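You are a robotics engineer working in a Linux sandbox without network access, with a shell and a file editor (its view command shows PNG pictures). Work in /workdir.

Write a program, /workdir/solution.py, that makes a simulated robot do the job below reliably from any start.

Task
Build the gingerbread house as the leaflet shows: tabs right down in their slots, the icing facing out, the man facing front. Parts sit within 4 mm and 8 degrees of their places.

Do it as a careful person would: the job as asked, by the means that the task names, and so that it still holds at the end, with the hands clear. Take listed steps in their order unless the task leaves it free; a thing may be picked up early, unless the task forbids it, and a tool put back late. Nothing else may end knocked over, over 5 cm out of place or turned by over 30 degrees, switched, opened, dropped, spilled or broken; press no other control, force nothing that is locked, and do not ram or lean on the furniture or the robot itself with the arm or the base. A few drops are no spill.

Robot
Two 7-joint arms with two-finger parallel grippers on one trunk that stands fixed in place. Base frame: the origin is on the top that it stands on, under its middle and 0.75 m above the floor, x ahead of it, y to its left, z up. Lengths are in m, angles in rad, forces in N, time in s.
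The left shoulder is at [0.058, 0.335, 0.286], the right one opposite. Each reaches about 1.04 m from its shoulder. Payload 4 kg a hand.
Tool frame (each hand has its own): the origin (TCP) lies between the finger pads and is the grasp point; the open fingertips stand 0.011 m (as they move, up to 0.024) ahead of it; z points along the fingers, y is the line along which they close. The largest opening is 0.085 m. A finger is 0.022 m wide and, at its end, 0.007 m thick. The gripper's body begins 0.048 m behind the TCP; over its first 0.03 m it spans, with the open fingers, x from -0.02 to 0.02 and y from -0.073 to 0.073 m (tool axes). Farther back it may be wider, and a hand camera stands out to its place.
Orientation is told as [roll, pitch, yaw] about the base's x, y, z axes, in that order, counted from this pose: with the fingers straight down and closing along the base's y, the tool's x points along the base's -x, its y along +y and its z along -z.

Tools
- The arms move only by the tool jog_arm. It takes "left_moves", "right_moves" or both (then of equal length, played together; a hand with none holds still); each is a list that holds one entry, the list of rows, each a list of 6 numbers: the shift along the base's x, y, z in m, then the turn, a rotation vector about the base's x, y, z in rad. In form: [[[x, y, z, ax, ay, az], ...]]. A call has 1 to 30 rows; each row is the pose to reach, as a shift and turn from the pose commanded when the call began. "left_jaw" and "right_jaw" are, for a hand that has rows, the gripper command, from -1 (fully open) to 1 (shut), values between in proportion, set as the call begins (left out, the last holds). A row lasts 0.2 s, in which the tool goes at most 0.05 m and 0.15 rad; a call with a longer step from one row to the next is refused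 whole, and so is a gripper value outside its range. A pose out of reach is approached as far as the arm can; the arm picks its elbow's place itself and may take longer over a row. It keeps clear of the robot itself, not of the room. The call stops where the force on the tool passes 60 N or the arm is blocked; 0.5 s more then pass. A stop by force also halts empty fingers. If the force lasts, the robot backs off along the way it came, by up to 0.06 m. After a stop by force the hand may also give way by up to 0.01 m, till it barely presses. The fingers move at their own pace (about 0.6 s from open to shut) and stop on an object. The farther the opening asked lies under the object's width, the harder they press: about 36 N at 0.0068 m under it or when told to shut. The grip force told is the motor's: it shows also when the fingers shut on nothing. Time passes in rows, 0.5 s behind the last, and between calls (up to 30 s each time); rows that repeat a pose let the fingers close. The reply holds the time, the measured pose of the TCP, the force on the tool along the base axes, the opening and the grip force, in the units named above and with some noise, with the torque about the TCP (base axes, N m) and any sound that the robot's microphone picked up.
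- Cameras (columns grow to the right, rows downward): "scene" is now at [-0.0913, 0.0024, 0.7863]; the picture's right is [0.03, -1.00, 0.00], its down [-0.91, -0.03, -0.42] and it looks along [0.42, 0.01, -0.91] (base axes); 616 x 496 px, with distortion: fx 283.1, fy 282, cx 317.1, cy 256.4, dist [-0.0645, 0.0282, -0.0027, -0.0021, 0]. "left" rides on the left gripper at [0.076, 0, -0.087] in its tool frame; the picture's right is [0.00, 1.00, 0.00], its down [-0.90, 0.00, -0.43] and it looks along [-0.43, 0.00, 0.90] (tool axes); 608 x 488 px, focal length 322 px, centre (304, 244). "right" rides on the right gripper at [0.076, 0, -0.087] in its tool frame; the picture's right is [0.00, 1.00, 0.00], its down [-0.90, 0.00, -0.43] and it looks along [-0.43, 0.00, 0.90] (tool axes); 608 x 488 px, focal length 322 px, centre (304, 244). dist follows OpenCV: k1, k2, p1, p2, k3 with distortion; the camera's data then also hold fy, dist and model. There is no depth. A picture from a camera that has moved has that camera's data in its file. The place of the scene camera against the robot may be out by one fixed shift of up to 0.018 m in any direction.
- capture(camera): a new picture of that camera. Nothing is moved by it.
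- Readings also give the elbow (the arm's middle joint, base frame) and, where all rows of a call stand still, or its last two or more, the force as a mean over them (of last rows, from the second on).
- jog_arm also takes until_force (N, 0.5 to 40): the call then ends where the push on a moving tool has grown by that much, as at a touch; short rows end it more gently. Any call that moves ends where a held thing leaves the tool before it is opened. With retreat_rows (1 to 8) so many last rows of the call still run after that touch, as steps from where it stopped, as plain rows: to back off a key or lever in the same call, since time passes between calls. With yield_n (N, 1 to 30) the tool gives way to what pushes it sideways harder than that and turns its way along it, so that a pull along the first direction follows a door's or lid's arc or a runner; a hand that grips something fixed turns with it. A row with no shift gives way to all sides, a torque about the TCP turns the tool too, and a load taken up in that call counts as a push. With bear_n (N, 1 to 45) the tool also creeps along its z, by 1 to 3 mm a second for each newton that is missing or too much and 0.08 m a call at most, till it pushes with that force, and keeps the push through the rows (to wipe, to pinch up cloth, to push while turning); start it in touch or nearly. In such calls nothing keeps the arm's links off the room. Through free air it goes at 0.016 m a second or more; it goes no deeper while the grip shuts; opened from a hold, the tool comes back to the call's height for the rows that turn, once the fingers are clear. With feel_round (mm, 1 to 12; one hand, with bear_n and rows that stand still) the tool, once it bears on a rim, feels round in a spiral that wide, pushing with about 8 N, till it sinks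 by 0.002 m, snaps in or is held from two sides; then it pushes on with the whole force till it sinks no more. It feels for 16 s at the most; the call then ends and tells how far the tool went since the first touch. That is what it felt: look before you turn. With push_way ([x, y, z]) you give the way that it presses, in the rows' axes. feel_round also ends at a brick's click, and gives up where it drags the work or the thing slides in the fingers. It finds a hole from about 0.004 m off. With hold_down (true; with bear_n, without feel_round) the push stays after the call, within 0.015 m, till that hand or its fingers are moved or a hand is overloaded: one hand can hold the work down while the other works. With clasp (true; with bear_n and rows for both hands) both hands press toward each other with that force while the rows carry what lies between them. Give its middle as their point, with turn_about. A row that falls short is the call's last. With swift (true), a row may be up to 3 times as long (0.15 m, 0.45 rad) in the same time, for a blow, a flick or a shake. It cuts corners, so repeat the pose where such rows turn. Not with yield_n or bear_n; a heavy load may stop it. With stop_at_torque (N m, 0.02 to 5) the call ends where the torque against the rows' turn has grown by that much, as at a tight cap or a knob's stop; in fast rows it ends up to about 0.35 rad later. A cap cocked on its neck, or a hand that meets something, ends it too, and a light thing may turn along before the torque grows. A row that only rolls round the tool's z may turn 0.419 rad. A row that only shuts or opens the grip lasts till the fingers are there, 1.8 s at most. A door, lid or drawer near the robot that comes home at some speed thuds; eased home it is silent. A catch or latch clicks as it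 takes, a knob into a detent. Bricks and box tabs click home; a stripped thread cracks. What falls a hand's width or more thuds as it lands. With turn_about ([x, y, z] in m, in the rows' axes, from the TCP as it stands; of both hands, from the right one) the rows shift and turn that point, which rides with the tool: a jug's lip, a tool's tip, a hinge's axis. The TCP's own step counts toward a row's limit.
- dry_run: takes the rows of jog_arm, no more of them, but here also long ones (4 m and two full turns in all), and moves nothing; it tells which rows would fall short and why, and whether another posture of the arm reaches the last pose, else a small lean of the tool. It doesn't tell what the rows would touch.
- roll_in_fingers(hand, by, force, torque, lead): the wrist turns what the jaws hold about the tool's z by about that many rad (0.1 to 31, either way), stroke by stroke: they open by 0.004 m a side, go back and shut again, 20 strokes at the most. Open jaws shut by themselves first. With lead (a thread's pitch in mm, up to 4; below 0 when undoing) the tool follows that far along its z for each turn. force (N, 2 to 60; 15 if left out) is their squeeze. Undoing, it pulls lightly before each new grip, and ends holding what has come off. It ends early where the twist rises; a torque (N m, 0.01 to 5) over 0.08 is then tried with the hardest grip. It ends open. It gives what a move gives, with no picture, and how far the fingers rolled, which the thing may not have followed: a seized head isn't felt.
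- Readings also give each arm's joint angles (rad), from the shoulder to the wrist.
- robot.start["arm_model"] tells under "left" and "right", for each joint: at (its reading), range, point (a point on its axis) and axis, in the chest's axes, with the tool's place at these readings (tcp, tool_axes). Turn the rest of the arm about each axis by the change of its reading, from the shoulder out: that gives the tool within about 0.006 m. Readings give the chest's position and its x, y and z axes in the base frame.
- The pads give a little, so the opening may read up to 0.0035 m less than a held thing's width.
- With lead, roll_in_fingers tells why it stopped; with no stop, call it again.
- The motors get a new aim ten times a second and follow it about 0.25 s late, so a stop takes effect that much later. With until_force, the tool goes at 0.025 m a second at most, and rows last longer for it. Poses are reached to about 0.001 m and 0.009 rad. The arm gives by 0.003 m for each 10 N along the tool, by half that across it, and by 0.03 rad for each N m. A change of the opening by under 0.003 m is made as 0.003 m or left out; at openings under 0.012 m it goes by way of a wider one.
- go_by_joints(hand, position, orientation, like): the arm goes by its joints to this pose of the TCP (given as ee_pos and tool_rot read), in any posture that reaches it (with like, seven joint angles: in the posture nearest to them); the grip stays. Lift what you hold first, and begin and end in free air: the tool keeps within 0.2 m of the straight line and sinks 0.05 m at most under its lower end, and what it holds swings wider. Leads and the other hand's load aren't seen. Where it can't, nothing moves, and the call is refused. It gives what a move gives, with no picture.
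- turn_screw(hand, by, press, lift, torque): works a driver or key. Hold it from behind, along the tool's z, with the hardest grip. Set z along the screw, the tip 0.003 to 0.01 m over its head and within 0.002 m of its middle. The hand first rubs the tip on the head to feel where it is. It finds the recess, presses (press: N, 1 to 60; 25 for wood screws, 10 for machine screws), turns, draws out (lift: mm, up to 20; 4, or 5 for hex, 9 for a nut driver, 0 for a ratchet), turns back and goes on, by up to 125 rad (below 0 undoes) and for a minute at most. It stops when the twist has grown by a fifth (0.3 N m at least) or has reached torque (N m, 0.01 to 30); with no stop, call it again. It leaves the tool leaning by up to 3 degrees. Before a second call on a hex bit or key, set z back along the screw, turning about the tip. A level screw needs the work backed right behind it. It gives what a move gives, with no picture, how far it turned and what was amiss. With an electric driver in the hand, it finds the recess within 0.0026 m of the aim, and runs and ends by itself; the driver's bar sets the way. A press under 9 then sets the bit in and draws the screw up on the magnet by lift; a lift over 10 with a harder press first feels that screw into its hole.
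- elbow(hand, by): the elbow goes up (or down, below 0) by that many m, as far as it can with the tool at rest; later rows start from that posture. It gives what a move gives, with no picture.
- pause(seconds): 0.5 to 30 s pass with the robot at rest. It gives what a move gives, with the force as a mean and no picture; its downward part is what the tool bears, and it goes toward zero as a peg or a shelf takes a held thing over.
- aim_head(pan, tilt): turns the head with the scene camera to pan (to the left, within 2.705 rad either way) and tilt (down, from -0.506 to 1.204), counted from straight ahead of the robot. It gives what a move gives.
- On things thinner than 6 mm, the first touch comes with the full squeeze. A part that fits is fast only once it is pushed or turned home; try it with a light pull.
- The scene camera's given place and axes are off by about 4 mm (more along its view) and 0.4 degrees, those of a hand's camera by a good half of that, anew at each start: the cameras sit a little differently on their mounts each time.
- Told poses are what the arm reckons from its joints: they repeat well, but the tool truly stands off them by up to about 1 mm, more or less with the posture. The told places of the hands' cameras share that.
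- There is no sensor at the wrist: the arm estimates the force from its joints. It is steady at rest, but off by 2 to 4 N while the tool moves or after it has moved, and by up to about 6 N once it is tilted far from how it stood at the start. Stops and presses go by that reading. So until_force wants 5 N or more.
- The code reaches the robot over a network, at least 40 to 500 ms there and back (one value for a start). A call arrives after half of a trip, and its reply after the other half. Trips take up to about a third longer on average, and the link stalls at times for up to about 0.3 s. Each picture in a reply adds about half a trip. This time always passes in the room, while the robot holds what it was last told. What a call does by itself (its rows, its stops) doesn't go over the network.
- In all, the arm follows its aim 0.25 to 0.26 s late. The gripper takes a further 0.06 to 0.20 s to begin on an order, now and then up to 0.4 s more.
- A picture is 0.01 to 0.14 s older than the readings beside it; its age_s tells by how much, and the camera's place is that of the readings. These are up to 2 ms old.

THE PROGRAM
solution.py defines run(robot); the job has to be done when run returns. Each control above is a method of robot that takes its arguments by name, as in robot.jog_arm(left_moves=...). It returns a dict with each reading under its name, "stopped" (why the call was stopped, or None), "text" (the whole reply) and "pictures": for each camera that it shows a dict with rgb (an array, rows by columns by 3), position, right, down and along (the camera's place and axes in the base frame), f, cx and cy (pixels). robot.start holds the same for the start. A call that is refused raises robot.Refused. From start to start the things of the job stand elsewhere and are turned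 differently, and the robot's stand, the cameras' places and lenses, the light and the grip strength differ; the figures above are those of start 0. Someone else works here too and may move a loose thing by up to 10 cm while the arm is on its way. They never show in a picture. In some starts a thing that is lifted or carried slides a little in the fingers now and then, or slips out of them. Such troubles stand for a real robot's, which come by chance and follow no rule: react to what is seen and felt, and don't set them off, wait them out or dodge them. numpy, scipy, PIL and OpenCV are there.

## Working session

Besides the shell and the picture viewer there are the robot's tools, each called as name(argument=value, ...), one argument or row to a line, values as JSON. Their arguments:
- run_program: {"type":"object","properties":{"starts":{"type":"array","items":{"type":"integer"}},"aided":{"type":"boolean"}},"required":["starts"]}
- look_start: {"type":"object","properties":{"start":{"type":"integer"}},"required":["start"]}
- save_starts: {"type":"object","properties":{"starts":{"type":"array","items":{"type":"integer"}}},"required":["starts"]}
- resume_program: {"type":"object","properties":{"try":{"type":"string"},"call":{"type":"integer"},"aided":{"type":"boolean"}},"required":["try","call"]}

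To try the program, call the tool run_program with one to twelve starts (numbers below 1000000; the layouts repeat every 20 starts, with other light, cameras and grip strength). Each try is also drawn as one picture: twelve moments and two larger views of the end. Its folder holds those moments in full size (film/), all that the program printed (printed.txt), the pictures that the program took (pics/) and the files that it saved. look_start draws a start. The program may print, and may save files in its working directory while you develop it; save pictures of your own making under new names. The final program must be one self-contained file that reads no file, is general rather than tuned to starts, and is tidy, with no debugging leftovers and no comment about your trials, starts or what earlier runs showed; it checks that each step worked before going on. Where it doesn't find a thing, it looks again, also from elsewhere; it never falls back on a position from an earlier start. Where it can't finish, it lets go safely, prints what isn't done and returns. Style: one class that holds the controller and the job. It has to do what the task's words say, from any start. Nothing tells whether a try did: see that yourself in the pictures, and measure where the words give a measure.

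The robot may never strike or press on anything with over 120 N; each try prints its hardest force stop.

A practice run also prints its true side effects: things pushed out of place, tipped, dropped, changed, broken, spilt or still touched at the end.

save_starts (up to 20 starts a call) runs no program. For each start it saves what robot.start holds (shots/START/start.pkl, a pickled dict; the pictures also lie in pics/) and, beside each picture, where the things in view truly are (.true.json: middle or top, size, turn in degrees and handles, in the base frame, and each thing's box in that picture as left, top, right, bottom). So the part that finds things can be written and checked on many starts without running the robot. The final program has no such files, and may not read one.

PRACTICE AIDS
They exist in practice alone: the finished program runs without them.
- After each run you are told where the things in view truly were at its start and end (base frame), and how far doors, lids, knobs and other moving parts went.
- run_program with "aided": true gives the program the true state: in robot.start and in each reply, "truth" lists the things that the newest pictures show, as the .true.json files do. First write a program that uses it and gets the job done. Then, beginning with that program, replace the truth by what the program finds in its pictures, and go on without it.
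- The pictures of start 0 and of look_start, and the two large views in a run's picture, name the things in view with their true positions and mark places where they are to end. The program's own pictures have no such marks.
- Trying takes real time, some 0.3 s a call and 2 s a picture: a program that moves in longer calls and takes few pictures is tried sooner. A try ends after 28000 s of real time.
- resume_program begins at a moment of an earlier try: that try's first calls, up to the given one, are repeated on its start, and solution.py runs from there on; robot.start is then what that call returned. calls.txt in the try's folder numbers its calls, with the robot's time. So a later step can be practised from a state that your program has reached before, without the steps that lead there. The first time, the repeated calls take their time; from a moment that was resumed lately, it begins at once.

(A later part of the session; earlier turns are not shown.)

```bash
cd /workdir && sed -n 1,420p src/b_job.py
```

```text
# ---------------------------------------------------------------- the arms

HANDS = ("left", "right")
SHOULDERS = {"left": np.array([0.058, 0.335, 0.286]), "right": np.array([0.058, -0.335, 0.286])}
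WRIST = np.array([0, 0, -0.31])
PINCH = pose((0, 0, 0.0175))
FULL_OPENING = 0.085


def posture(hand, tool):
    """A tool pose as its lean from straight down, its heading, its wrist's twist and its reach."""
    axis = np.cross(-Z, tool[:3, 2])
    lean = unit(axis) * np.arctan2(np.linalg.norm(axis), -tool[2, 2])
    ahead = -(pose(turn=-lean) @ tool)[:3, 0]
    arm = apply(tool, WRIST) - SHOULDERS[hand]
    bearing = np.arctan2(arm[1], arm[0])
    twist = (np.arctan2(ahead[1], ahead[0]) - bearing) % (2 * np.pi) - np.pi
    return Record(lean=lean, heading=bearing + twist + np.pi, twist=twist, reach=np.linalg.norm(arm))


def route(hand, *stops, pace=0.045):
    """One tool pose a row through the stops, turning the way that keeps the wrist in its range."""
    rows = []
    for start, end in zip(stops, stops[1:]):
        a, b = posture(hand, start), posture(hand, end)
        angle = np.linalg.norm(b.lean - a.lean + (b.heading - a.heading) * Z)
        count = int(max(np.linalg.norm(end[:3, 3] - start[:3, 3]) / pace, angle / 0.125)) + 1
        for k in np.arange(1, count + 1) / count:
            rows.append(pose(start[:3, 3] * (1 - k) + end[:3, 3] * k, a.lean * (1 - k) + b.lean * k)
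                        @ pose(turn=(a.heading * (1 - k) + b.heading * k) * Z) @ DOWN)
    return rows


def raised(frame, height):
    return pose(height * Z) @ frame


def drawn_back(tool, length):
    return tool @ pose(-length * Z)


def aimed(eye, target, roll=0):
    """The tool pose whose camera stands at the eye and looks at the target, fingers uppermost."""
    along = unit(target - eye)
    down = unit(Z - along * along[2])
    camera = pose(eye)
    camera[:3, :3] = np.array([np.cross(down, along), down, along]).T
    return camera @ turned(Z, roll) @ inverse(MOUNT)


# ---------------------------------------------------------------- the leaflet
# The site's frame starts at the middle of the ground's top: x to the right, y to the back, z up.

TAB = 9.0
BOARD = -12.4 * MM
LYING = turned(X, -90)


def place(x, y, z=-TAB, yaw=0):
    return pose(np.array([x, y, z]) * MM) @ turned(Z, yaw)


def roof_place(side):
    return place(side * 61.7, 22, 54.7 - TAB, side * 90) @ turned(X, -40) @ pose(-3.5 * MM * Y)


STEPS = [
    ("window gable", place(0, 72, yaw=180)), ("door gable", place(0, -28)),
    ("wall", place(-51, 22, yaw=-90)), ("wall", place(51, 22, yaw=90)),
    ("roof", roof_place(1)), ("roof", roof_place(-1)),
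    ("candy stick", place(0, 22, 115 - TAB, 90)),
    ("lollipop", place(103.5, 30)), ("lollipop", place(-103.5, 30)),
    ("man", place(-36, -78)), ("fir", place(-92, -68)), ("fir", place(92, -68)),
]


def hold(x, z, width, across=0, under=1.0):
    """Where the pads pinch a part, its width there, and how far under that width they close."""
    return Record(frame=place(x, 0, z, across), width=width * MM, under=under * MM, edgewise=across != 0)


HOLDS = {
    "door gable": hold(0, 104, 8), "window gable": hold(0, 104, 8), "roof": hold(8, 66, 7),
    "wall": hold(0, 52, 8), "fir": hold(0, 62, 8), "man": hold(0, 41, 44, across=90),
    "lollipop": hold(0, 59, 10), "candy stick": hold(0, 10, 16, under=2.5),
}
HOLDERS = {"door gable": (84, 10), "window gable": (84, 10), "roof": (174, 10), "wall": (74, 10),
           "fir": (42, 10), "man": (42, 10), "lollipop": (26, 16)}
REVERSIBLE = ("lollipop", "candy stick")

# How far a fit may move a part: three shifts, then three turns.
STANDING = np.array([4 * MM, 4 * MM, 0.2 * MM, 1 * DEG, 1 * DEG, 3 * DEG])
SLIDING = np.array([3 * MM, 0.4 * MM, 3 * MM, 0.4 * DEG, 3 * DEG, 0.4 * DEG])
FREE = np.repeat((3 * MM, 3 * DEG), 3)
STEADY = (1e-5, 1e-5)


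class HouseBuilder:
    """Drives the two arms and works through the leaflet."""

    def __init__(self, robot):
        self.robot, self.kit = robot, kit()
        self.tool, self.opening, self.squeeze = {}, {}, 0.0
        self.mounts = {hand: np.eye(4) for hand in HANDS}
        self.ground, self.site, self.held = None, None, None
        self.parts, self.holders = [], []
        self.read(robot.start)
        self.aim = dict(self.tool)

    # ------------------------------------------------------------ moving

    def read(self, reply):
        for hand in HANDS:
            turn = Rotation.from_euler("xyz", reply[hand + "_tool_rot"]).as_rotvec()
            self.tool[hand] = pose(reply[hand + "_ee_pos"], turn) @ DOWN
            self.opening[hand] = reply[hand + "_gripper_width"]
        self.squeeze = reply["left_grasp_force"]
        if self.held:
            self.held.pose = self.tool["left"] @ self.held.seat
        return reply

    def move(self, left=(), right=(), opening=None, touch=None):
        """Plays tool poses, one a row. Returns whether the hands got to the last ones."""
        paths = {hand: list(path) for hand, path in zip(HANDS, (left, right)) if len(path)}
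        count = max(map(len, paths.values()))
        for first in range(0, count, 30):
            order, ends = {}, {}
            for hand, path in paths.items():
                some = (path + [path[-1]] * count)[first:min(first + 30, count)]
                order[hand + "_moves"], ends[hand] = [self.rows(hand, some)], some[-1]
            if opening is not None:
                order["left_jaw"] = float(1 - 2 * opening / FULL_OPENING)
            if touch:
                order["until_force"] = touch
            reply = self.read(self.robot.jog_arm(**order))
            arrived = not reply["stopped"] and "out of reach" not in reply["text"]
            for hand, end in ends.items():
                miss = inverse(end) @ self.tool[hand]
                share = 0.3 if arrived else 1
                self.aim[hand] = end @ pose(share * miss[:3, 3], share * rotvec(miss))
            if not arrived:
                return False
        return True

    def rows(self, hand, path):
        rows, last = [], np.zeros(3)
        for target in path:
            turn = rotvec(target @ inverse(self.aim[hand]))
            other_way = turn - unit(turn) * 2 * np.pi
            last = min(turn, other_way, key=lambda t: np.linalg.norm(t - last))
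            rows.append(np.r_[target[:3, 3] - self.aim[hand][:3, 3], last].tolist())
        return rows

    def way(self, hand, *stops, pace=0.045):
        return route(hand, self.aim[hand], *stops, pace=pace)

    def travel(self, left=(), right=(), opening=None):
        """A move through free air, which has to arrive."""
        if not self.move(left, right, opening):
            raise RuntimeError("a move through free air did not arrive")

    def swing(self, hand, target, like):
        angles = Rotation.from_matrix((target @ DOWN)[:3, :3]).as_euler("xyz")
        self.read(self.robot.go_by_joints(hand=hand, position=target[:3, 3].tolist(),
                                          orientation=angles.tolist(), like=like))
        self.aim[hand] = self.tool[hand]

    def at(self, x, y, z):
        return apply(self.site, (x, y, z))

    def upright(self, x, y, z, heading, lean=0):
        """The tool over a point of the site, its camera looking along a heading, leaning to the right."""
        return self.site @ pose((x, y, z), lean * DEG * Y) @ turned(Z, heading) @ DOWN

    def watcher_to(self, target):
        """The right hand's way to where its camera watches a point from the front."""
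        x, y, z = apply(inverse(self.site), target)
        for limit in (0.02, -0.02, -0.06):
            eye = self.at(np.clip(x, -0.1, limit), min(y - 0.28, -0.22), 0.22)
            tool = aimed(eye, self.at(x, y, z * 0.6 + 0.04), roll=8)
            if posture("right", tool).reach < 0.715:
                break
        return self.way("right", tool)

    def parking(self):
        return self.upright(-0.26, -0.5, 0.25, 80)

    def over(self, start, end, radius):
        """The height of the tallest thing near the straight way between two points."""
        line = np.linspace(start[:2], end[:2], 30)
        top = self.site[2, 3]
        for thing in self.things():
            if thing is not self.held:
                low, high = thing.shape.low, thing.shape.high
                points = apply(thing.pose, grid(np.linspace(low[0], high[0], 5), (0,), (low[2], high[2])))
                if np.linalg.norm(points[:, None, :2] - line, axis=-1).min() < radius:
                    top = max(top, points[:, 2].max())
        return top

    def across(self, target):
        """The left hand's way up, over whatever stands between, and down to a pose."""
        tool = self.aim["left"]
        hanging = 0.025
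        if self.held:
            shape = self.held.shape
            corners = grid(*zip(shape.low, shape.high))
            hanging = max((end[2, 3] - apply(end @ self.held.seat, corners)[:, 2].min())
                          for end in (tool, target))
        height = self.over(tool[:3, 3], target[:3, 3], 0.1) + hanging + 0.02
        up, down = (raised(end, max(height - end[2, 3], 0)) for end in (tool, target))
        return self.way("left", up, down, target)

    # ------------------------------------------------------------ seeing

    def things(self):
        known = [self.ground] + self.holders + self.parts
        return [thing for thing in known if thing and thing.pose is not None]

    def look(self, camera):
        picture = self.robot.capture(camera=camera)["pictures"][camera]
        hand = camera if camera in HANDS else None
        return make_view(picture, hand, self.tool, self.opening, self.mounts.get(hand))

    def find_ground(self):
        """Finds the ground with the head's camera, then closely with the left hand's."""
        shape = self.kit["ground"]
        self.travel(*(self.way(hand, raised(self.tool[hand], max(0.3 - self.tool[hand][2, 3], 0)))
                      for hand in HANDS))
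        anywhere = lattice(grid(np.arange(0.1, 0.9, 0.012), span(0.6, 0.012), (0.018,)),
                           [turned(Z, yaw) @ LYING for yaw in range(0, 180, 9)])
        for pan, tilt in ((0, 1.1), (0.5, 1.0), (-0.5, 1.0), (0, 0.9)):
            self.read(self.robot.aim_head(pan=pan, tilt=tilt))
            views = [self.look("scene")]
            poses = promising(views, shape, anywhere, 0.7)
            if len(poses) == 0:
                continue
            guess = poses[likeness(views, shape, poses).argmax()]
            x, y, _ = guess[:3, 3] - SHOULDERS["left"]
            bearing = float(np.arctan2(y, x))
            self.swing("left", pose(guess[:3, 3] + 0.24 * Z, (bearing + np.pi) * Z) @ DOWN,
                       [-bearing, 0.3, 0, 1.5, 0, 1.3, 0])
            views = [self.look("left")]
            for reach, yaws in ((0.06, np.ravel(span(9, 4.5) + [[0], [90]])), (0.015, span(5, 1))):
                poses = lattice(guess[:3, 3] + grid(span(reach, reach / 10), span(reach, reach / 10), (0,)),
                                [turned(Z, yaw) @ pose(turn=rotvec(guess)) for yaw in yaws])
                guess = poses[likeness(views, shape, poses).argmax()]
            found = []
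            for flip in (0, 180):
                ground = Record(name="ground", shape=shape, pose=guess @ turned(Y, flip))
                fit(views, [ground], [(ground, ground.pose, np.array([5, 2, 5, 5, 30, 5]) * 1e-3)], reach=8)
                found.append(ground)
            self.ground = max(found, key=lambda ground: ground.match)
            if self.ground.match > 0.5:
                self.site = self.ground.pose @ inverse(LYING) @ pose(6 * MM * Z)
                return views
        raise RuntimeError("the ground was not found")

    def survey(self, views):
        """Looks at the board from all sides, and sets both hand cameras right on the ground."""
        self.swing("right", self.parking(), [0.3, 0.5, 0, 1.2, 0, 1.4, -0.7])
        for left in ((-0.07, 0.05, 0.2, 90, -25), (0.11, 0.04, 0.2, 90, 30), (0.27, -0.06, 0.17, 70, -15)):
            self.travel(self.way("left", self.upright(*left)))
            views.append(self.look("left"))
        tour = [((0.10, -0.01, 0.2, 10), (-0.04, -0.34, 0.25), (0.18, -0.02, 0.06)),
                ((0.0, 0.04, 0.24, 90), (0.0, -0.3, 0.22), (0.0, 0.0, 0.05)),
                ((-0.10, 0.02, 0.22, 170), (-0.14, -0.36, 0.27), (-0.17, -0.04, 0.05))]
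        for left, eye, target in tour:
            self.travel(self.way("left", self.upright(*left)),
                        self.way("right", aimed(self.at(*eye), self.at(*target), roll=8)))
            views += [self.look(hand) for hand in HANDS]
        spread = np.array([3 * MM, 2 * MM, 3 * MM, 1e-3, 0.02, 1e-3])
        for reach in (12, 9, 6, 4):
            for view in views:
                view.camera = view.tool @ self.mounts[view.hand] @ MOUNT
            fit(views, [self.ground], [(self.ground, self.ground.pose, spread)], mounts=self.mounts, reach=reach)
        self.site = self.ground.pose @ inverse(LYING) @ pose(6 * MM * Z)
        return views

    def search(self, views, part):
        """Looks in the views for a part that stands on the board (the stick lies)."""
        shape, lying = part.shape, part.name == "candy stick"
        part.pose = None
        spots = grid(span(0.5, 0.004), np.arange(-0.26, 0.17, 0.004), (BOARD + 0.4 * MM,))
        if lying:
            spots = promising(views, Record(ink=RED, probes=shape.probes[20:50], middle=shape.middle),
                              self.site @ lattice(spots, [np.eye(4)]), 0.15)
            spots = apply(inverse(self.site), spots[:, :3, 3])
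        poses = self.site @ lattice(spots, [turned(Z, yaw) for yaw in (range(0, 180, 6) if lying else (0, 90))])
        for other in self.things():
            if other.name != "holder":
                middles = apply(inverse(other.pose), poses[:, :3] @ np.r_[shape.middle, 1])
                poses = poses[distance_to(other.shape, middles) > 0.007]
        poses = promising(views, shape, poses, 0.5 if lying else 0.6)
        if part.name not in REVERSIBLE:
            poses = np.concatenate([poses, poses @ turned(Z, 180)])
        scores = likeness(views, shape, poses, slant=0 if lying else 0.3)
        if len(poses) == 0 or scores.max() < 0.13:
            return False
        part.pose, part.score = poses[scores.argmax()], scores.max()
        fit(views, self.things(), [(part, part.pose, STANDING)], wobble=STEADY, reach=4)
        return True

    def find_parts(self, views):
        for name in HOLDS:
            for _ in range([step for step, _ in STEPS].count(name)):
                part = Record(name=name, shape=self.kit[name], hold=HOLDS[name], pose=None, goal=None)
                self.parts.append(part)
                if self.search(views, part) and name in HOLDERS:
                    width, height = HOLDERS[name]
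                    block = plate(oblong(0, height / 2, width, height), thickness=24)
                    self.holders.append(Record(name="holder", shape=block, pose=part.pose))

    def locate(self, part):
        """Looks over the board, from one place after another, until the part shows."""
        views = []
        for spot in ((0, -0.1, 0.2, 90), (0.25, -0.08, 0.2, 70), (-0.25, -0.08, 0.2, 110),
                     (-0.25, 0.06, 0.22, 160), (0.25, 0.06, 0.22, 20)):
            self.set_out(self.upright(*spot), FULL_OPENING)
            views.append(self.look("left"))
            if self.search(views, part):
                return
        raise RuntimeError("it is nowhere to be seen")

    # ------------------------------------------------------------ planning a grip

    def clearance(self, tool, opening, but):
        """The least gap between the left hand and the board or any thing but one."""
        points = apply(tool, np.vstack(hand_boxes(opening)))
        gap = points[:, 2].min() - self.site[2, 3] - BOARD + 4 * MM
        for thing in self.things():
            if thing is not but and np.linalg.norm(thing.pose[:3, 3] - tool[:3, 3]) < 0.35:
                gap = min(gap, distance_to(thing.shape, apply(inverse(thing.pose), points)).min())
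        return gap

    def plan(self, part):
        """The grip (the tool in the part's frame) that is clear and easy at both ends of the way."""
        stick, width = part.name == "candy stick", part.hold.width
        leans = (0,) if stick or part.name == "roof" else span(36, 12)
        options = []
        for side, lean, shift, roll, flip in product(
                (0, 180), leans, span(0.036, 0.012) if stick else (0,),
                span(30, 15) if stick else (0,), (0, 180) if part.name in REVERSIBLE else (0,)):
            grip = (pose(shift * X) @ part.hold.frame @ turned(Y, lean) @ turned(Z, side)
                    @ DOWN @ inverse(PINCH))
            start = part.pose @ pose(part.shape.middle) @ turned(X, roll) @ pose(-part.shape.middle)
            end = self.site @ part.goal @ turned(Z, flip)
            cost = abs(lean) / 30 + abs(roll) / 20 + abs(shift) / 0.02
            for tool in (start @ grip, raised(start @ grip, 0.07), end @ grip):
                arm = posture("left", tool)
                cost += 100 * max(arm.reach - 0.69, 0) + 1000 * max(arm.reach - 0.72, 0)
                cost += 0.1 * abs(arm.twist) + 20 * max(abs(arm.twist) - 2.6, 0)
            options.append(Record(cost=cost, grip=grip, start=start, end=end))
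        best = None
        for option in sorted(options, key=lambda option: option.cost):
            if best and option.cost > best.cost:
                break
            option.gaps = (self.clearance(option.start @ option.grip, width + 0.014, part),
                           self.clearance(option.end @ option.grip, width + 0.006, part))
            option.cost += sum(0.15 * max(12 - gap / MM, 0) + 2 * max(3 - gap / MM, 0) for gap in option.gaps)
            if best is None or option.cost < best.cost:
                best = option
        if min(best.gaps) < -4 * MM:
            raise RuntimeError("there is no room for the hand")
        return best

    # ------------------------------------------------------------ taking a part

    def set_out(self, target, opening):
        """Sends the empty left hand to a pose, once the right one is out of its way."""
        away = self.way("right", self.parking())
        self.travel([self.aim["left"]] * (len(away) // 2) + self.across(target), away, opening)

    def approach(self, part):
        """Brings the hand over the part and measures where it is now. Returns the plan to take it."""
        for _ in range(4):
            if part.pose is None:
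                self.locate(part)
            plan = self.plan(part)
            self.set_out(drawn_back(plan.start @ plan.grip, 0.055), part.hold.width + 0.01)
            views, expected = [self.look("left")], apply(part.pose, part.shape.middle)
            if part.name == "candy stick" and part.pose[2, 3] < self.site[2, 3]:
                self.search(views, part)
            else:
                spread = STANDING * (0.5, 1, 1, 0.5, 0.5, 0.7)
                self.best_fit(views, part, [part.pose], part.pose, spread, (6, 14), wobble=STEADY)
                if part.match < 0.25:
                    part.pose = None
            if part.pose is not None and np.linalg.norm(apply(part.pose, part.shape.middle) - expected) < 0.012:
                again = self.plan(part)
                if np.linalg.norm(rotvec(inverse(self.aim["left"]) @ again.start @ again.grip)) > 0.15:
                    self.travel(self.across(drawn_back(again.start @ again.grip, 0.055)))
                return again
        raise RuntimeError("it does not stay where it was seen")

    def pinch(self, hold):
        """Closes the fingers just hard enough to carry a part: gingerbread is soft."""
        opening = hold.width - hold.under
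        for _ in range(3):
            self.move([self.aim["left"]] * 2, opening=opening)
            if 0.45 < self.squeeze < 14:
                return
            opening += 0.2 * MM if self.squeeze > 1 else -0.15 * MM
            self.move([self.aim["left"]], opening=hold.width + 0.004)
        self.move([self.aim["left"]] * 2, opening=opening)

    def take(self, part):
        plan = self.approach(part)
        for shift in (0, 0.02, -0.02, 0.04) if part.name == "candy stick" else (0, 0):
            grip = pose(shift * X) @ plan.grip
            target = plan.start @ grip
            near = drawn_back(target, 0.028)
            if self.move(self.way("left", near, pace=0.02) + route("left", near, target, pace=0.005), touch=6):
                break
            self.travel(self.way("left", near))
        else:
            raise RuntimeError("the fingers met something on the way down")
        self.pinch(part.hold)
        part.seat = self.between_pads(inverse(self.tool["left"]) @ plan.start, inverse(grip))
```

```bash
cd /workdir && sed -n 420,600p src/b_job.py; cat src/z_debug.py; cat build.py
```

```text
        part.seat = self.between_pads(inverse(self.tool["left"]) @ plan.start, inverse(grip))
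        part.origin, part.end, self.held = plan.start, plan.end, part
        self.travel(self.way("left", raised(self.aim["left"], 0.02), pace=0.008))

    @staticmethod
    def between_pads(seat, meant):
        """A part's pose in the hand, laid flat between the pads as the grip meant it to lie."""
        slide = PINCH[:3, 3]
        change = seat @ inverse(meant)
        shift = (apply(change, slide) - slide) * (1, 0, 1)
        return pose(slide + shift, rotvec(change) * Y) @ pose(-slide) @ meant

    def let_go(self):
        """Opens the fingers as far as there is room, and draws them back."""
        part, self.held = self.held, None
        widths = part.hold.width + np.array([0.014, 0.009, 0.005])
        roomy = [width for width in widths if self.clearance(self.aim["left"], width, part) > 3 * MM]
        self.move([self.aim["left"]], opening=max(roomy, default=widths[-1]))
        clear = drawn_back(self.aim["left"], 0.025 + 0.02 * part.hold.edgewise)
        self.travel(self.way("left", clear, pace=0.008) + route("left", clear, drawn_back(clear, 0.035)))

    # ------------------------------------------------------------ measuring a part

    def best_fit(self, views, part, guesses, frame, spread, reaches, **terms):
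        """Fits the part from each guess and keeps the result that finds the most edges."""
        best = None
        for guess, reach in product(guesses, reaches):
            part.pose = guess
            fit([Record(**vars(view)) for view in views], self.things(), [(part, frame, spread)], reach=reach, **terms)
            if best is None or part.hits > 1.1 * best[0]:
                best = part.hits, part.match, part.pose
        part.hits, part.match, part.pose = best

    def measure_held(self, face_on):
        """Measures the held part against the ground; returns its pose in the hand's told frame.

        Seen from its edge, a part only tells whether it has slid; then None is returned.
        """
        part, views = self.held, [self.look(hand) for hand in HANDS]
        if face_on:
            part.sweets = part.seat, sweet_rows(views[0], part.shape, part.seat)
        elif abs(row_shift(part.sweets[1], sweet_rows(views[0], part.shape, part.sweets[0]))) > 3:
            return None
        fit(views, self.things(), [], [self.ground])
        tool = views[0].camera @ inverse(self.mounts["left"] @ MOUNT)
        guesses, spread = [tool @ part.seat], SLIDING * (0.25, 1, 0.25, 1, 0.25, 1)
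        if face_on:
            slides = lattice(grid(span(0.016, 0.002), (0,), span(0.016, 0.002)),
                             [turned(Y, angle) for angle in span(24, 2)])
            poses = tool @ PINCH @ slides @ inverse(PINCH) @ part.seat
            guesses.append(poses[likeness(views, part.shape, poses).argmax()])
            spread = SLIDING * (np.array([1, 2, 1, 4, 1, 4]) if part.hold.edgewise else 1)
        self.best_fit(views, part, guesses, tool @ PINCH, spread, (4, 9) if face_on else (4,),
                      anchors=[self.ground], wobble=(0.3 * MM, 0.6e-3))
        if face_on and not self.shows(part):
            self.held, part.pose = None, None
            raise RuntimeError("it is not in the hand")
        part.seat = inverse(tool) @ part.pose
        return inverse(self.tool["left"]) @ part.pose

    @staticmethod
    def shows(part):
        return part.hits > 20 and part.match > (0.06 if part.name == "candy stick" else 0.25)

    @staticmethod
    def misfit(part, goal):
        """How far a part's middle is from its place, and by how many degrees it is turned."""
        change = inverse(goal) @ part.pose
        turn = rotvec(change) * ((0, 1, 1) if part.name == "candy stick" else 1)
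        return np.linalg.norm(apply(change, part.shape.middle) - part.shape.middle), np.linalg.norm(turn) / DEG

    # ------------------------------------------------------------ setting a part

    def bring(self, part, target):
        """Carries the part to a pose, where the right hand's camera comes to watch it."""
        left = self.across(target @ inverse(part.seat))
        right = self.watcher_to(apply(target, part.shape.middle)) if not part.hold.edgewise else []
        self.travel(left, [self.aim["right"]] * max(len(left) - len(right) + 2, 0) + right)

    def faces_front(self, goal):
        return abs(goal[:3, 0] @ self.site[:3, 0]) > 0.5

    def line_up(self, part, goal):
        """Measures the held part and brings it to just over its place. Returns its seat in the hand."""
        if self.faces_front(goal):
            self.bring(part, raised(goal, 0.018))
            return self.measure_held(face_on=True)
        x, y, _ = apply(inverse(self.site), goal[:3, 3])
        spot = (0, y, 0.14) if part.name == "candy stick" else (np.sign(x) * 0.16, y, 0.075)
        shown = min((self.site @ pose(spot) @ turned(Z, yaw) for yaw in ((0, 180) if part.name in REVERSIBLE else (0,))),
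                    key=lambda shown: abs(posture("left", shown @ inverse(part.seat)).twist))
        self.bring(part, shown)
        seat = self.measure_held(face_on=True)
        if part.name == "wall":
            askew = goal @ turned(Z, -22 * np.sign(x))
            stops = [raised(askew, 0.085), raised(askew, 0.022)]
            last = route("left", *(end @ inverse(seat) for end in (stops[-1], raised(goal, 0.018))), pace=0.001)
        else:
            yaw = np.arctan2(*(inverse(self.site) @ goal)[1::-1, 0])
            stops = [self.site @ pose(spot, yaw * Z), raised(goal, 0.045), raised(goal, 0.022)]
            last = []
        self.travel(self.way("left", *(end @ inverse(seat) for end in stops)) + last,
                    self.watcher_to(apply(goal, part.shape.middle)))
        return self.measure_held(face_on=False)

    def set_down(self, part):
        """Puts the held part in its place, and lets go once it is seen to be home."""
        goal = part.end
        final = raised(goal, {"candy stick": 0, "lollipop": -0.5 * MM}.get(part.name, -1 * MM))
        if part.name == "roof":
            second = sum(other.name == "roof" and other.goal is not None for other in self.parts) > 1
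            steep = [goal @ pose((0, 3.5 * MM, 7 * MM * np.sin(angle * DEG))) @ turned(X, angle) @ pose(-3.5 * MM * Y)
                     for angle in ((8, 8) if second else (5, 1))]
            goal, final = steep[0] @ pose(2 * MM * Z), steep[1]
        for _ in range(4):
            seat = self.line_up(part, goal)
            if seat is not None:
                self.move(self.way("left", *(end @ inverse(seat) for end in (raised(goal, 0.012), goal, final)),
                                   pace=0.004), touch=7)
                if self.measure_held(self.faces_front(goal)) is not None:
                    shift, turn = self.misfit(part, final)
                    if shift < 2.5 * MM and turn < 3:
                        return self.let_go()
            self.travel(self.way("left", raised(self.aim["left"], 0.022), pace=0.008))
        raise RuntimeError("it does not go into its place")

    def inspect(self, part):
        """Looks whether the part that was let go sits in its place."""
        x, y, _ = apply(inverse(self.site), part.end[:3, 3])
        if part.name in ("wall", "roof"):
            self.travel(self.across(self.upright(np.sign(x) * 0.1, y, 0.17, 90 + np.sign(x) * 80)))
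        views = [self.look(hand) for hand in HANDS]
        self.best_fit(views, part, [part.end], part.end @ pose(part.shape.middle), FREE, (5, 12), anchors=[self.ground])
        if not self.shows(part):
            part.pose = None
            raise RuntimeError("it is not in its place")
        return self.misfit(part, part.end)

    # ------------------------------------------------------------ the job

    def effort(self, part, goal):
        if part.pose is None:
            return np.inf
        turn = 0 if part.name in REVERSIBLE else np.linalg.norm(rotvec(inverse(part.pose) @ goal))
        return np.linalg.norm(part.pose[:3, 3] - goal[:3, 3]) + turn

    def install(self, part):
        """Takes the part and sets it, again if need be. Returns whether it sits in its place."""
        for attempt in range(5):
            try:
                if not self.held:
                    self.take(part)
                self.set_down(part)
                shift, turn = self.inspect(part)
                if (shift < 2.5 * MM and turn < 3.5) or (attempt > 1 and shift < 3.6 * MM and turn < 7):
                    return True
                print(f"{part.name}: {shift / MM:.1f} mm and {turn:.0f} degrees out of place")
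            except (RuntimeError, self.robot.Refused) as trouble:
                print(f"{part.name}: {trouble}")
        return False

    def build(self):
        self.find_parts(self.survey(self.find_ground()))
        for name, goal in STEPS:
            spare = [part for part in self.parts if part.name == name and part.goal is None]
            part = min(spare, key=lambda part: self.effort(part, self.site @ goal))
            part.goal = goal
            if not self.install(part):
                print("Not done:", name)
                break
        self.set_out(self.upright(0.1, 0.05, 0.28, 90), None)


def run(robot):
    HouseBuilder(robot).build()


# ================= practice only =================
import pickle, time, traceback
np.set_printoptions(precision=2, suppress=True, linewidth=200)
_fit = fit
_B = None
_out = open('detail.txt', 'w')
_print = print
def note(*a): _print(*a, file=_out); _out.flush()
def print(*a): _print(*a); note('!!!', *a)
def _six(T): return np.r_[T[:3, 3] * 1000, rotvec(T) / DEG]
def _snap(t): return dict(name=t.name, pose=t.pose.copy(), size=np.r_[t.shape.low, t.shape.high])
def fit(views, things, loose, anchors=(), **kw):
    before = [t.pose for t, _, _ in loose]; cams = [v.camera for v in views]; snap0 = [_snap(t) for t in things]
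    _fit(views, things, loose, anchors, **kw)
    _B.fits.append(dict(views=[v.index for v in views], cams0=cams, cams=[v.camera for v in views], things0=snap0, things=[_snap(t) for t in things],
        loose=[([i for i, o in enumerate(things) if o is t], f, s) for t, f, s in loose], kw={k: v for k, v in kw.items() if k != 'mounts'}, anchors=len(anchors)))
    for (t, f, s), b in zip(loose, before):
        at = _six(inverse(_B.site) @ t.pose) if _B.site is not None else _six(t.pose)
        off = _six(inverse(t.end) @ t.pose) if hasattr(t, 'end') else ''
        note('  fit', len(_B.fits) - 1, [v.index for v in views] if len(views) < 4 else len(views), t.name, 'm %.2f/%d' % (t.match, t.hits), 'moved', _six(inverse(b) @ t.pose), *(('off', off) if len(off) and np.abs(off[:3]).max() < 40 else ('at', at)))
    if not loose: note('  cams', len(_B.fits) - 1, 'g %.2f' % anchors[0].match, *[_six(inverse(v.tool) @ v.camera @ inverse(c) @ v.tool) for v, c in zip(views, cams)])
_row_shift = row_shift
def row_shift(a, b):
    s = _row_shift(a, b); note('  rows', s, round(float(a.sum())), round(float(b.sum()))); return s
class Spy:
    def __init__(s, robot): s.r = robot; s.n = 0; s.start = robot.start; s.Refused = robot.Refused; s.last = dict(robot.start); s.limit = 700; s.before = None
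    def __getattr__(s, name):
        def call(**kw):
            s.n += 1
            if s.n > s.limit: raise KeyboardInterrupt('too many calls')
            if s.before: kw = s.before(name, kw) or kw
            rep = getattr(s.r, name)(**kw); s.rep = rep
            if name not in ('capture', 'dry_run'):
                s.last = rep
                p = np.array(rep['left_ee_pos']); p = apply(inverse(_B.site), p) if _B.site is not None else p
                extra = [l[:200] for l in rep['text'].split('\n') if l and not l.startswith(('left_', 'right_', 't:', 'chest', 'head pan', 'left joints', 'right joints'))]
                n = len((kw.get('left_moves') or kw.get('right_moves') or [[]])[0])
                note(s.n, rep['t'], name[:3], n, 'U' * ('until_force' in kw), np.round(p * 1000, 1), 'F', rep['left_ft_force'], 'w', rep['left_gripper_width'], rep['left_grasp_force'], (rep['stopped'] or '')[:90], *[e for e in extra if e[:30] not in (rep['stopped'] or '')],
                      *(('jL', np.round(rep['left_joint angles'], 1), 'jR', np.round(rep['right_joint angles'], 1)) if n > 9 or n == 0 else ()))
            return rep
        return call
class Debug(HouseBuilder):
    def look(self, camera):
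        v = super().look(camera); rep = self.robot.rep; v.index = len(self.log)
        pic = dict(rep['pictures'][camera])
        self.log.append(dict(tag=self.tag, cam=camera, pic=pic, state={k: x for k, x in self.robot.last.items() if k not in ('pictures', 'arm_model')}, truth=rep.get('truth'), mount=self.mounts.get(camera), call=self.robot.n))
        self.truth = rep.get('truth') or getattr(self, 'truth', None)
        return v
    def search(self, views, part, *a, **k):
        t = time.time(); p = super().search(views, part, *a, **k); note('search', part.name, p, round(getattr(part, 'score', 0), 2), round(time.time() - t, 2)); return p
    def plan(self, part, *a, **k):
        out = super().plan(part, *a, **k); note('plan', part.name, _six(out.grip @ DOWN), 'gaps', np.array(out.gaps) * 1000); return out
    def install(self, part):
        self.tag = part.name; note('=====', part.name, 'call', self.robot.n); return super().install(part)
    def pinch(self, *a, **k):
        n = self.robot.n; out = super().pinch(*a, **k); note('GRIP', self.tag, self.robot.n - n, dict(self.opening), self.squeeze); return out
    def inspect(self, part):
        out = super().inspect(part); note('INSPECT', part.name, '%.1f %.1f' % (out[0] * 1000, out[1]), 'm %.2f/%d' % (part.match, part.hits))
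        for t in self.truth or []:
            mid = apply(part.end, (part.shape.low + part.shape.high) / 2)
            if part.name in t['name'] and np.linalg.norm(np.array(t['centre']) - mid) < 0.04:
                note('  TRUTH', t['name'], (np.array(t['centre']) - mid) @ self.site[:3, :3] * 1000, t.get('yaw'), t.get('tilt'), t.get('foot_top_z'))
        return out
def run(robot):
    global _B
    _B = Debug(Spy(robot)); _B.log = []; _B.fits = []; _B.tag = ''
    #HOOK
    try:
        _B.build()
    except BaseException:
        note(traceback.format_exc()); _print(traceback.format_exc()[-300:])
    _print('calls', _B.robot.n, 't', _B.robot.last['t'], 'site', _B.site is not None and _six(_B.site))
    pickle.dump(_B.log, open('log.pkl', 'wb')); pickle.dump(dict(fits=_B.fits, site=_B.site, mounts=_B.mounts), open('fits.pkl', 'wb'))
import sys
s=open('/workdir/src/a_vision.py').read()+open('/workdir/src/b_job.py').read()
open('/workdir/dev/sol.py','w').write(s)
if len(sys.argv)>1:
    d=open('/workdir/src/z_debug.py').read()
    if len(sys.argv)>2: d=d.replace('#HOOK',sys.argv[2])
    s+=d
open('/workdir/solution.py','w').write(s)
```

```bash
cd /workdir && cat dev/hook2.py; echo ------; cat dev/tv.py; echo ------; cat dev/ov.py; echo -----; cat dev/rect.py; ls dev runs
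```

```text
def exp():
    B = _B; B.find_parts(B.survey(B.find_ground()))
    P = lambda n: min([p for p in B.parts if p.name == n], key=lambda p: np.linalg.norm(p.pose[:3, 3] - B.site[:3, 3]))
    G = dict(STEPS[::-1])
    if B.site[0, 3] > 0.425:
        for name, unders in (('lollipop', [.6, .8, 1, 1.2, 1.5, 2, 2.5, 3, 4, 5, .7, .9, 1.1, 1.3, 1.7, 2.2, 2.7, 3.5]), ('candy stick', [.6, 1, 1.3, 1.6, 2, 2.5, 3, 4, 5]),
                             ('man', [-1, -.3, .3, .8, 1.2, 1.6, 2, 2.5]), ('wall', [.7, .8, .9, .7, .8, .9, .7, .8, .9, 2, .8, 1, 1.2]), ('door gable', [2.5, .8, 1, 1.2, 1.5]), ('roof', [.8, 1, 1.1, 1.2, 1.3, 1.4, 1.6, 1])):
            p = P(name); p.goal = G[name]; plan = B.approach(p); t = plan.start @ plan.grip
            B.move(B.way('left', drawn_back(t, .028), pace=.02) + route('left', drawn_back(t, .028), t, pace=.005), touch=6)
            for u in unders:
                B.move([B.aim['left']] * 2, opening=p.hold.width - u * MM); a = (B.opening['left'] * 1000, B.squeeze)
                B.read(B.robot.pause(seconds=1.5)); b = (B.opening['left'] * 1000, B.squeeze)
                note('EXP', name, u, '%.1f/%.1f' % a, '%.1f/%.1f' % b)
                B.move([B.aim['left']], opening=p.hold.width + .01)
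            B.travel(B.way('left', drawn_back(t, .06), pace=.015))
    else:
        p = P('lollipop'); p.goal = G['lollipop']
        for deep, how in ((2, 'wide'), (0.5, 'wide'), (2, 'two'), (3.5, 'wide'), (2, 'slow'), (2, 'pinch')):
            B.take(p); goal = p.end
            seat = B.line_up(p, goal); final = raised(goal, -deep * MM)
            B.move(B.way('left', *(e @ inverse(seat) for e in (raised(goal, .012), goal, final)), pace=.004))
            seat = B.measure_held(True); off = _six(inverse(goal) @ p.pose)
            if how in ('two', 'slow'):
                top = lambda T: apply(T, (0, 0, .059))
                d = apply(goal, (0, 0, .059)) - top(p.pose); d[2] = 0
                B.move([pose(d) @ B.aim['left']] * 2); B.measure_held(True); off = _six(inverse(goal) @ p.pose)
            if how == 'slow': B.move([B.aim['left']] * 2, opening=.0125)
            B.held = None; B.move([B.aim['left']] * 2, opening=.026)
            tl = lambda: [(t['tilt'], t['centre'], t['foot_top_z']) for t in B.truth if t['name'] == 'lollipop' and np.linalg.norm(np.array(t['centre'][:2]) - goal[:2, 3]) < .03]
            B.look('left'); t1 = tl()
            if how == 'pinch':
                here = B.aim['left']; B.travel(B.way('left', raised(here, .035), pace=.01), opening=.04)
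                e = goal @ pose((0, 0, .058)) @ turned(Z, 90) @ DOWN @ inverse(PINCH)
                e = min((e, e @ turned(Z, 180)), key=lambda e: abs(posture('left', e).twist))
                B.travel(B.way('left', raised(e, .035), pace=.02) + route('left', raised(e, .035), e, pace=.008), opening=.044)
                B.move([B.aim['left']] * 2, opening=.028); B.look('left'); t1 += tl(); B.move([B.aim['left']] * 2, opening=.044)
            B.travel(B.way('left', raised(B.aim['left'], .03), pace=.008) + [raised(B.aim['left'], .06)])
            B.inspect(p); note('EXP', deep, how, off, t1, tl())
_B.build = exp
------
import sys,pickle,time; sys.path.insert(0,'/workdir/src')
from a_vision import *
np.set_printoptions(precision=2,suppress=True,linewidth=200)
KIT=kit()
G0=turned(Z,45)@pose((0.325,-0.25,0))
FLAT=turned(X,-90)
def load(run): return pickle.load(open(f'/workdir/runs/{run}/log.pkl','rb'))
def toolof(st,h):
    T=np.eye(4);T[:3,:3]=Rotation.from_euler('xyz',st[h+'_tool_rot']).as_matrix();T[:3,3]=st[h+'_ee_pos'];return T@DOWN
def mk(l,mounts=None):
    st=l['state'];H=('left','right');h=l['cam'] if l['cam']!='scene' else None
    v=make_view(l['pic'],h,{k:toolof(st,k) for k in H},{k:st[k+'_gripper_width'] for k in H},mounts[h] if mounts and h else np.eye(4))
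    v.rgb=l['pic']['rgb']; return v
def thing(name,p): return Record(name=name,shape=KIT[name],pose=p)
def ground(): return thing('ground',G0@pose((0,0,.0184))@FLAT)
def at(u,v,z=.0124,yaw=0): return G0@pose((u,v,z))@turned(Z,yaw)
def nominal(): return [thing(n,at(u,v,.0124,y)) for n,u,v,y in [('door gable',-.24,-.035,0),('window gable',-.24,.09,0),('wall',.23,-.015,0),('wall',.23,.09,0),('fir',-.28,-.15,0),('fir',.28,-.14,0),('man',-.195,-.15,0),('roof',-.38,.025,90),('roof',.365,.025,-90),('lollipop',.195,-.14,0),('lollipop',.36,-.14,0)]]
def six(T): return np.r_[T[:3,3]*1000,rotvec(T)/DEG]
def overlay(v,things,show=None,sc=2,crop=None):
    im=cv2.resize(v.rgb[:,:,::-1],None,fx=sc,fy=sc,interpolation=cv2.INTER_CUBIC)
    m=cv2.resize((~v.clear).astype(np.uint8),None,fx=sc,fy=sc,interpolation=cv2.INTER_NEAREST)>0
    im[m]=(im[m]*0.7+np.array([70,0,0])).astype(np.uint8); pts=[]
    for t in show or things:
        if t.pose is None: continue
        e=visible_edges(v,t,things)
        if not len(e): continue
        f,tr,P,n=measure_edges(v,inverse(v.camera)@t.pose,e,2)
        uv=project(v.lens,P); pts.append(uv)
        for p,a,b in zip(uv,f,tr):
            c=(0,255,0) if b>.15 and abs(a)<.5 else (0,255,255) if b>.15 and abs(a)<1 else (255,0,255) if b>.15 else (255,255,0)
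            cv2.circle(im,tuple(np.round(((p+.5)*sc-.5)*16).astype(int)),16 if sc<4 else 22,c,-1,cv2.LINE_AA,4)
    if crop and pts:
        p=np.vstack(pts);lo=np.maximum(p.min(0)-crop,0)*sc;hi=(p.max(0)+crop)*sc
        im=im[int(lo[1]):int(hi[1]),int(lo[0]):int(hi[0])]
    return im[::-1,::-1].copy()
def tile(ims,out,W=1900):
    rows=[[]];w=0
    for i in ims:
        if w+i.shape[1]>W and rows[-1]: rows.append([]);w=0
        rows[-1].append(i);w+=i.shape[1]
    R=[]
    for r in rows:
        H=max(i.shape[0] for i in r); R.append(np.hstack([np.pad(i,((0,H-i.shape[0]),(0,2),(0,0))) for i in r]))
    Wm=max(r.shape[1] for r in R)
    cv2.imwrite(out,np.vstack([np.pad(r,((0,2),(0,Wm-r.shape[1]),(0,0))) for r in R]))
------
"""usage: ov.py out.png scale crop run:fit[:viewpos] ...  -> overlays of the loose thing(s) of logged fits"""
import sys; sys.path.insert(0,'/workdir/dev')
from tv import *
def things_of(snap):
    out=[]
    for s in snap:
        sh=KIT.get(s['name']) or plate(oblong(0,s['size'][5]/MM/2,2*s['size'][3]/MM,s['size'][5]/MM),thickness=24)
        out.append(Record(name=s['name'],shape=sh,pose=s['pose']))
    return out
_c={}
def get(run):
    if run not in _c: _c[run]=load(run),pickle.load(open(f'/workdir/runs/{run}/fits.pkl','rb'))
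    return _c[run]
def views_of(run,k,before=False):
    L,F=get(run); f=F['fits'][k]; vs=[]
    for i,c in zip(f['views'],f['cams0' if before else 'cams']):
        v=mk(L[i],F['mounts']); v.camera=c; vs.append(v)
    th=things_of(f['things0' if before else 'things'])
    return vs,th,[th[i[0]] for i,_,_ in f['loose'] if i]
if __name__=='__main__':
    ims=[]
    for a in sys.argv[4:]:
        p=a.split(':'); vs,th,lo=views_of(p[0],int(p[1]))
        for v in ([vs[int(p[2])]] if len(p)>2 else vs):
            ims.append(overlay(v,th,lo or None,int(sys.argv[2]),int(sys.argv[3]) or None))
    tile(ims,sys.argv[1],1500)
-----
import sys; sys.path.insert(0,'/workdir/dev')
from ov import *
def rect(v,t,y=None,sc=6,ticks=True):
    y=t.shape.low[1]/MM if y is None else y
    lo,hi=np.floor(t.shape.low/MM-6),np.ceil(t.shape.high/MM+6)
    xs=np.arange(lo[0],hi[0],1/sc); zs=np.arange(hi[2],lo[2],-1/sc)
    P=np.stack([*np.broadcast_arrays(xs[None],np.array([[y]]),zs[:,None])],-1)*MM
    uv=project(v.lens,apply(inverse(v.camera)@t.pose,P)).astype(np.float32)
    im=cv2.remap(v.rgb[:,:,::-1],uv,None,cv2.INTER_CUBIC); im=(255*(im/255)**.7).astype(np.uint8)
    e=t.shape.edges; e=e[e[:,1]<-1*MM] if y<0 else e[e[:,1]>1*MM]
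    for p in e[:,:3]/MM: cv2.circle(im,(int((p[0]-lo[0])*sc*16),int((hi[2]-p[2])*sc*16)),20,(255,0,0),-1,cv2.LINE_AA,4)
    if ticks:
        for z in range(0,int(hi[2]),10): cv2.putText(im,'-%d'%z,(0,int((hi[2]-z)*sc)+4),0,.35,(255,255,255))
        for x in range(-70,71,10): cv2.putText(im,'|%d'%x,(int((x-lo[0])*sc)-2,12),0,.35,(255,255,255))
    return im
if __name__=='__main__':
    ims=[]
    for k in (48,56):
        vs,th,lo=views_of('011_start109',k); fit(vs[1:],th,[(lo[0],lo[0].pose,np.repeat((.001,.01),3))],wobble=(1e-5,1e-5),reach=3); ims.append(rect(vs[1],lo[0],sc=4))
    L=load('008_start8'); N=nominal()
    for i,k in ((7,4),(8,4),(11,6),(12,6)):
        v=mk(L[i]); t=nominal()[k]; fit([v],[t],[(t,t.pose,np.array([.004,.004,.002,.003,.003,.003]))],wobble=(1e-5,1e-5),reach=10)
        print(six(inverse(N[k].pose)@t.pose),t.match); ims.append(rect(v,t,sc=6))
    tile(ims,'/tmp/a.png',1450)
dev:
a_vision_011.py
b_job_011.py
cal0.py
cal108.pkl
fit0.py
hook1.py
hook2.py
lib0.py
mont.py
ov.py
rect.py
shape1.py
shape2.py
sol.py
t1.py
t10.py
t11.py
t12.py
t2.py
t3.py
t4.py
t5.py
t6.py
t7.py
t8.py
t9.py
tv.py
vis.py

runs:
002_start8
003_start8
004_start8
005_start8
006_start10
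006_start12
006_start8
007_start8
008_start8
009_start107
009_start108
010_start104
010_start107
010_start108
011_start100
011_start102
011_start103
011_start105
011_start107
011_start109
012_start111
012_start113
012_start115
012_start117
012_start118
012_start120
013_start107
013_start111
013_start113
```

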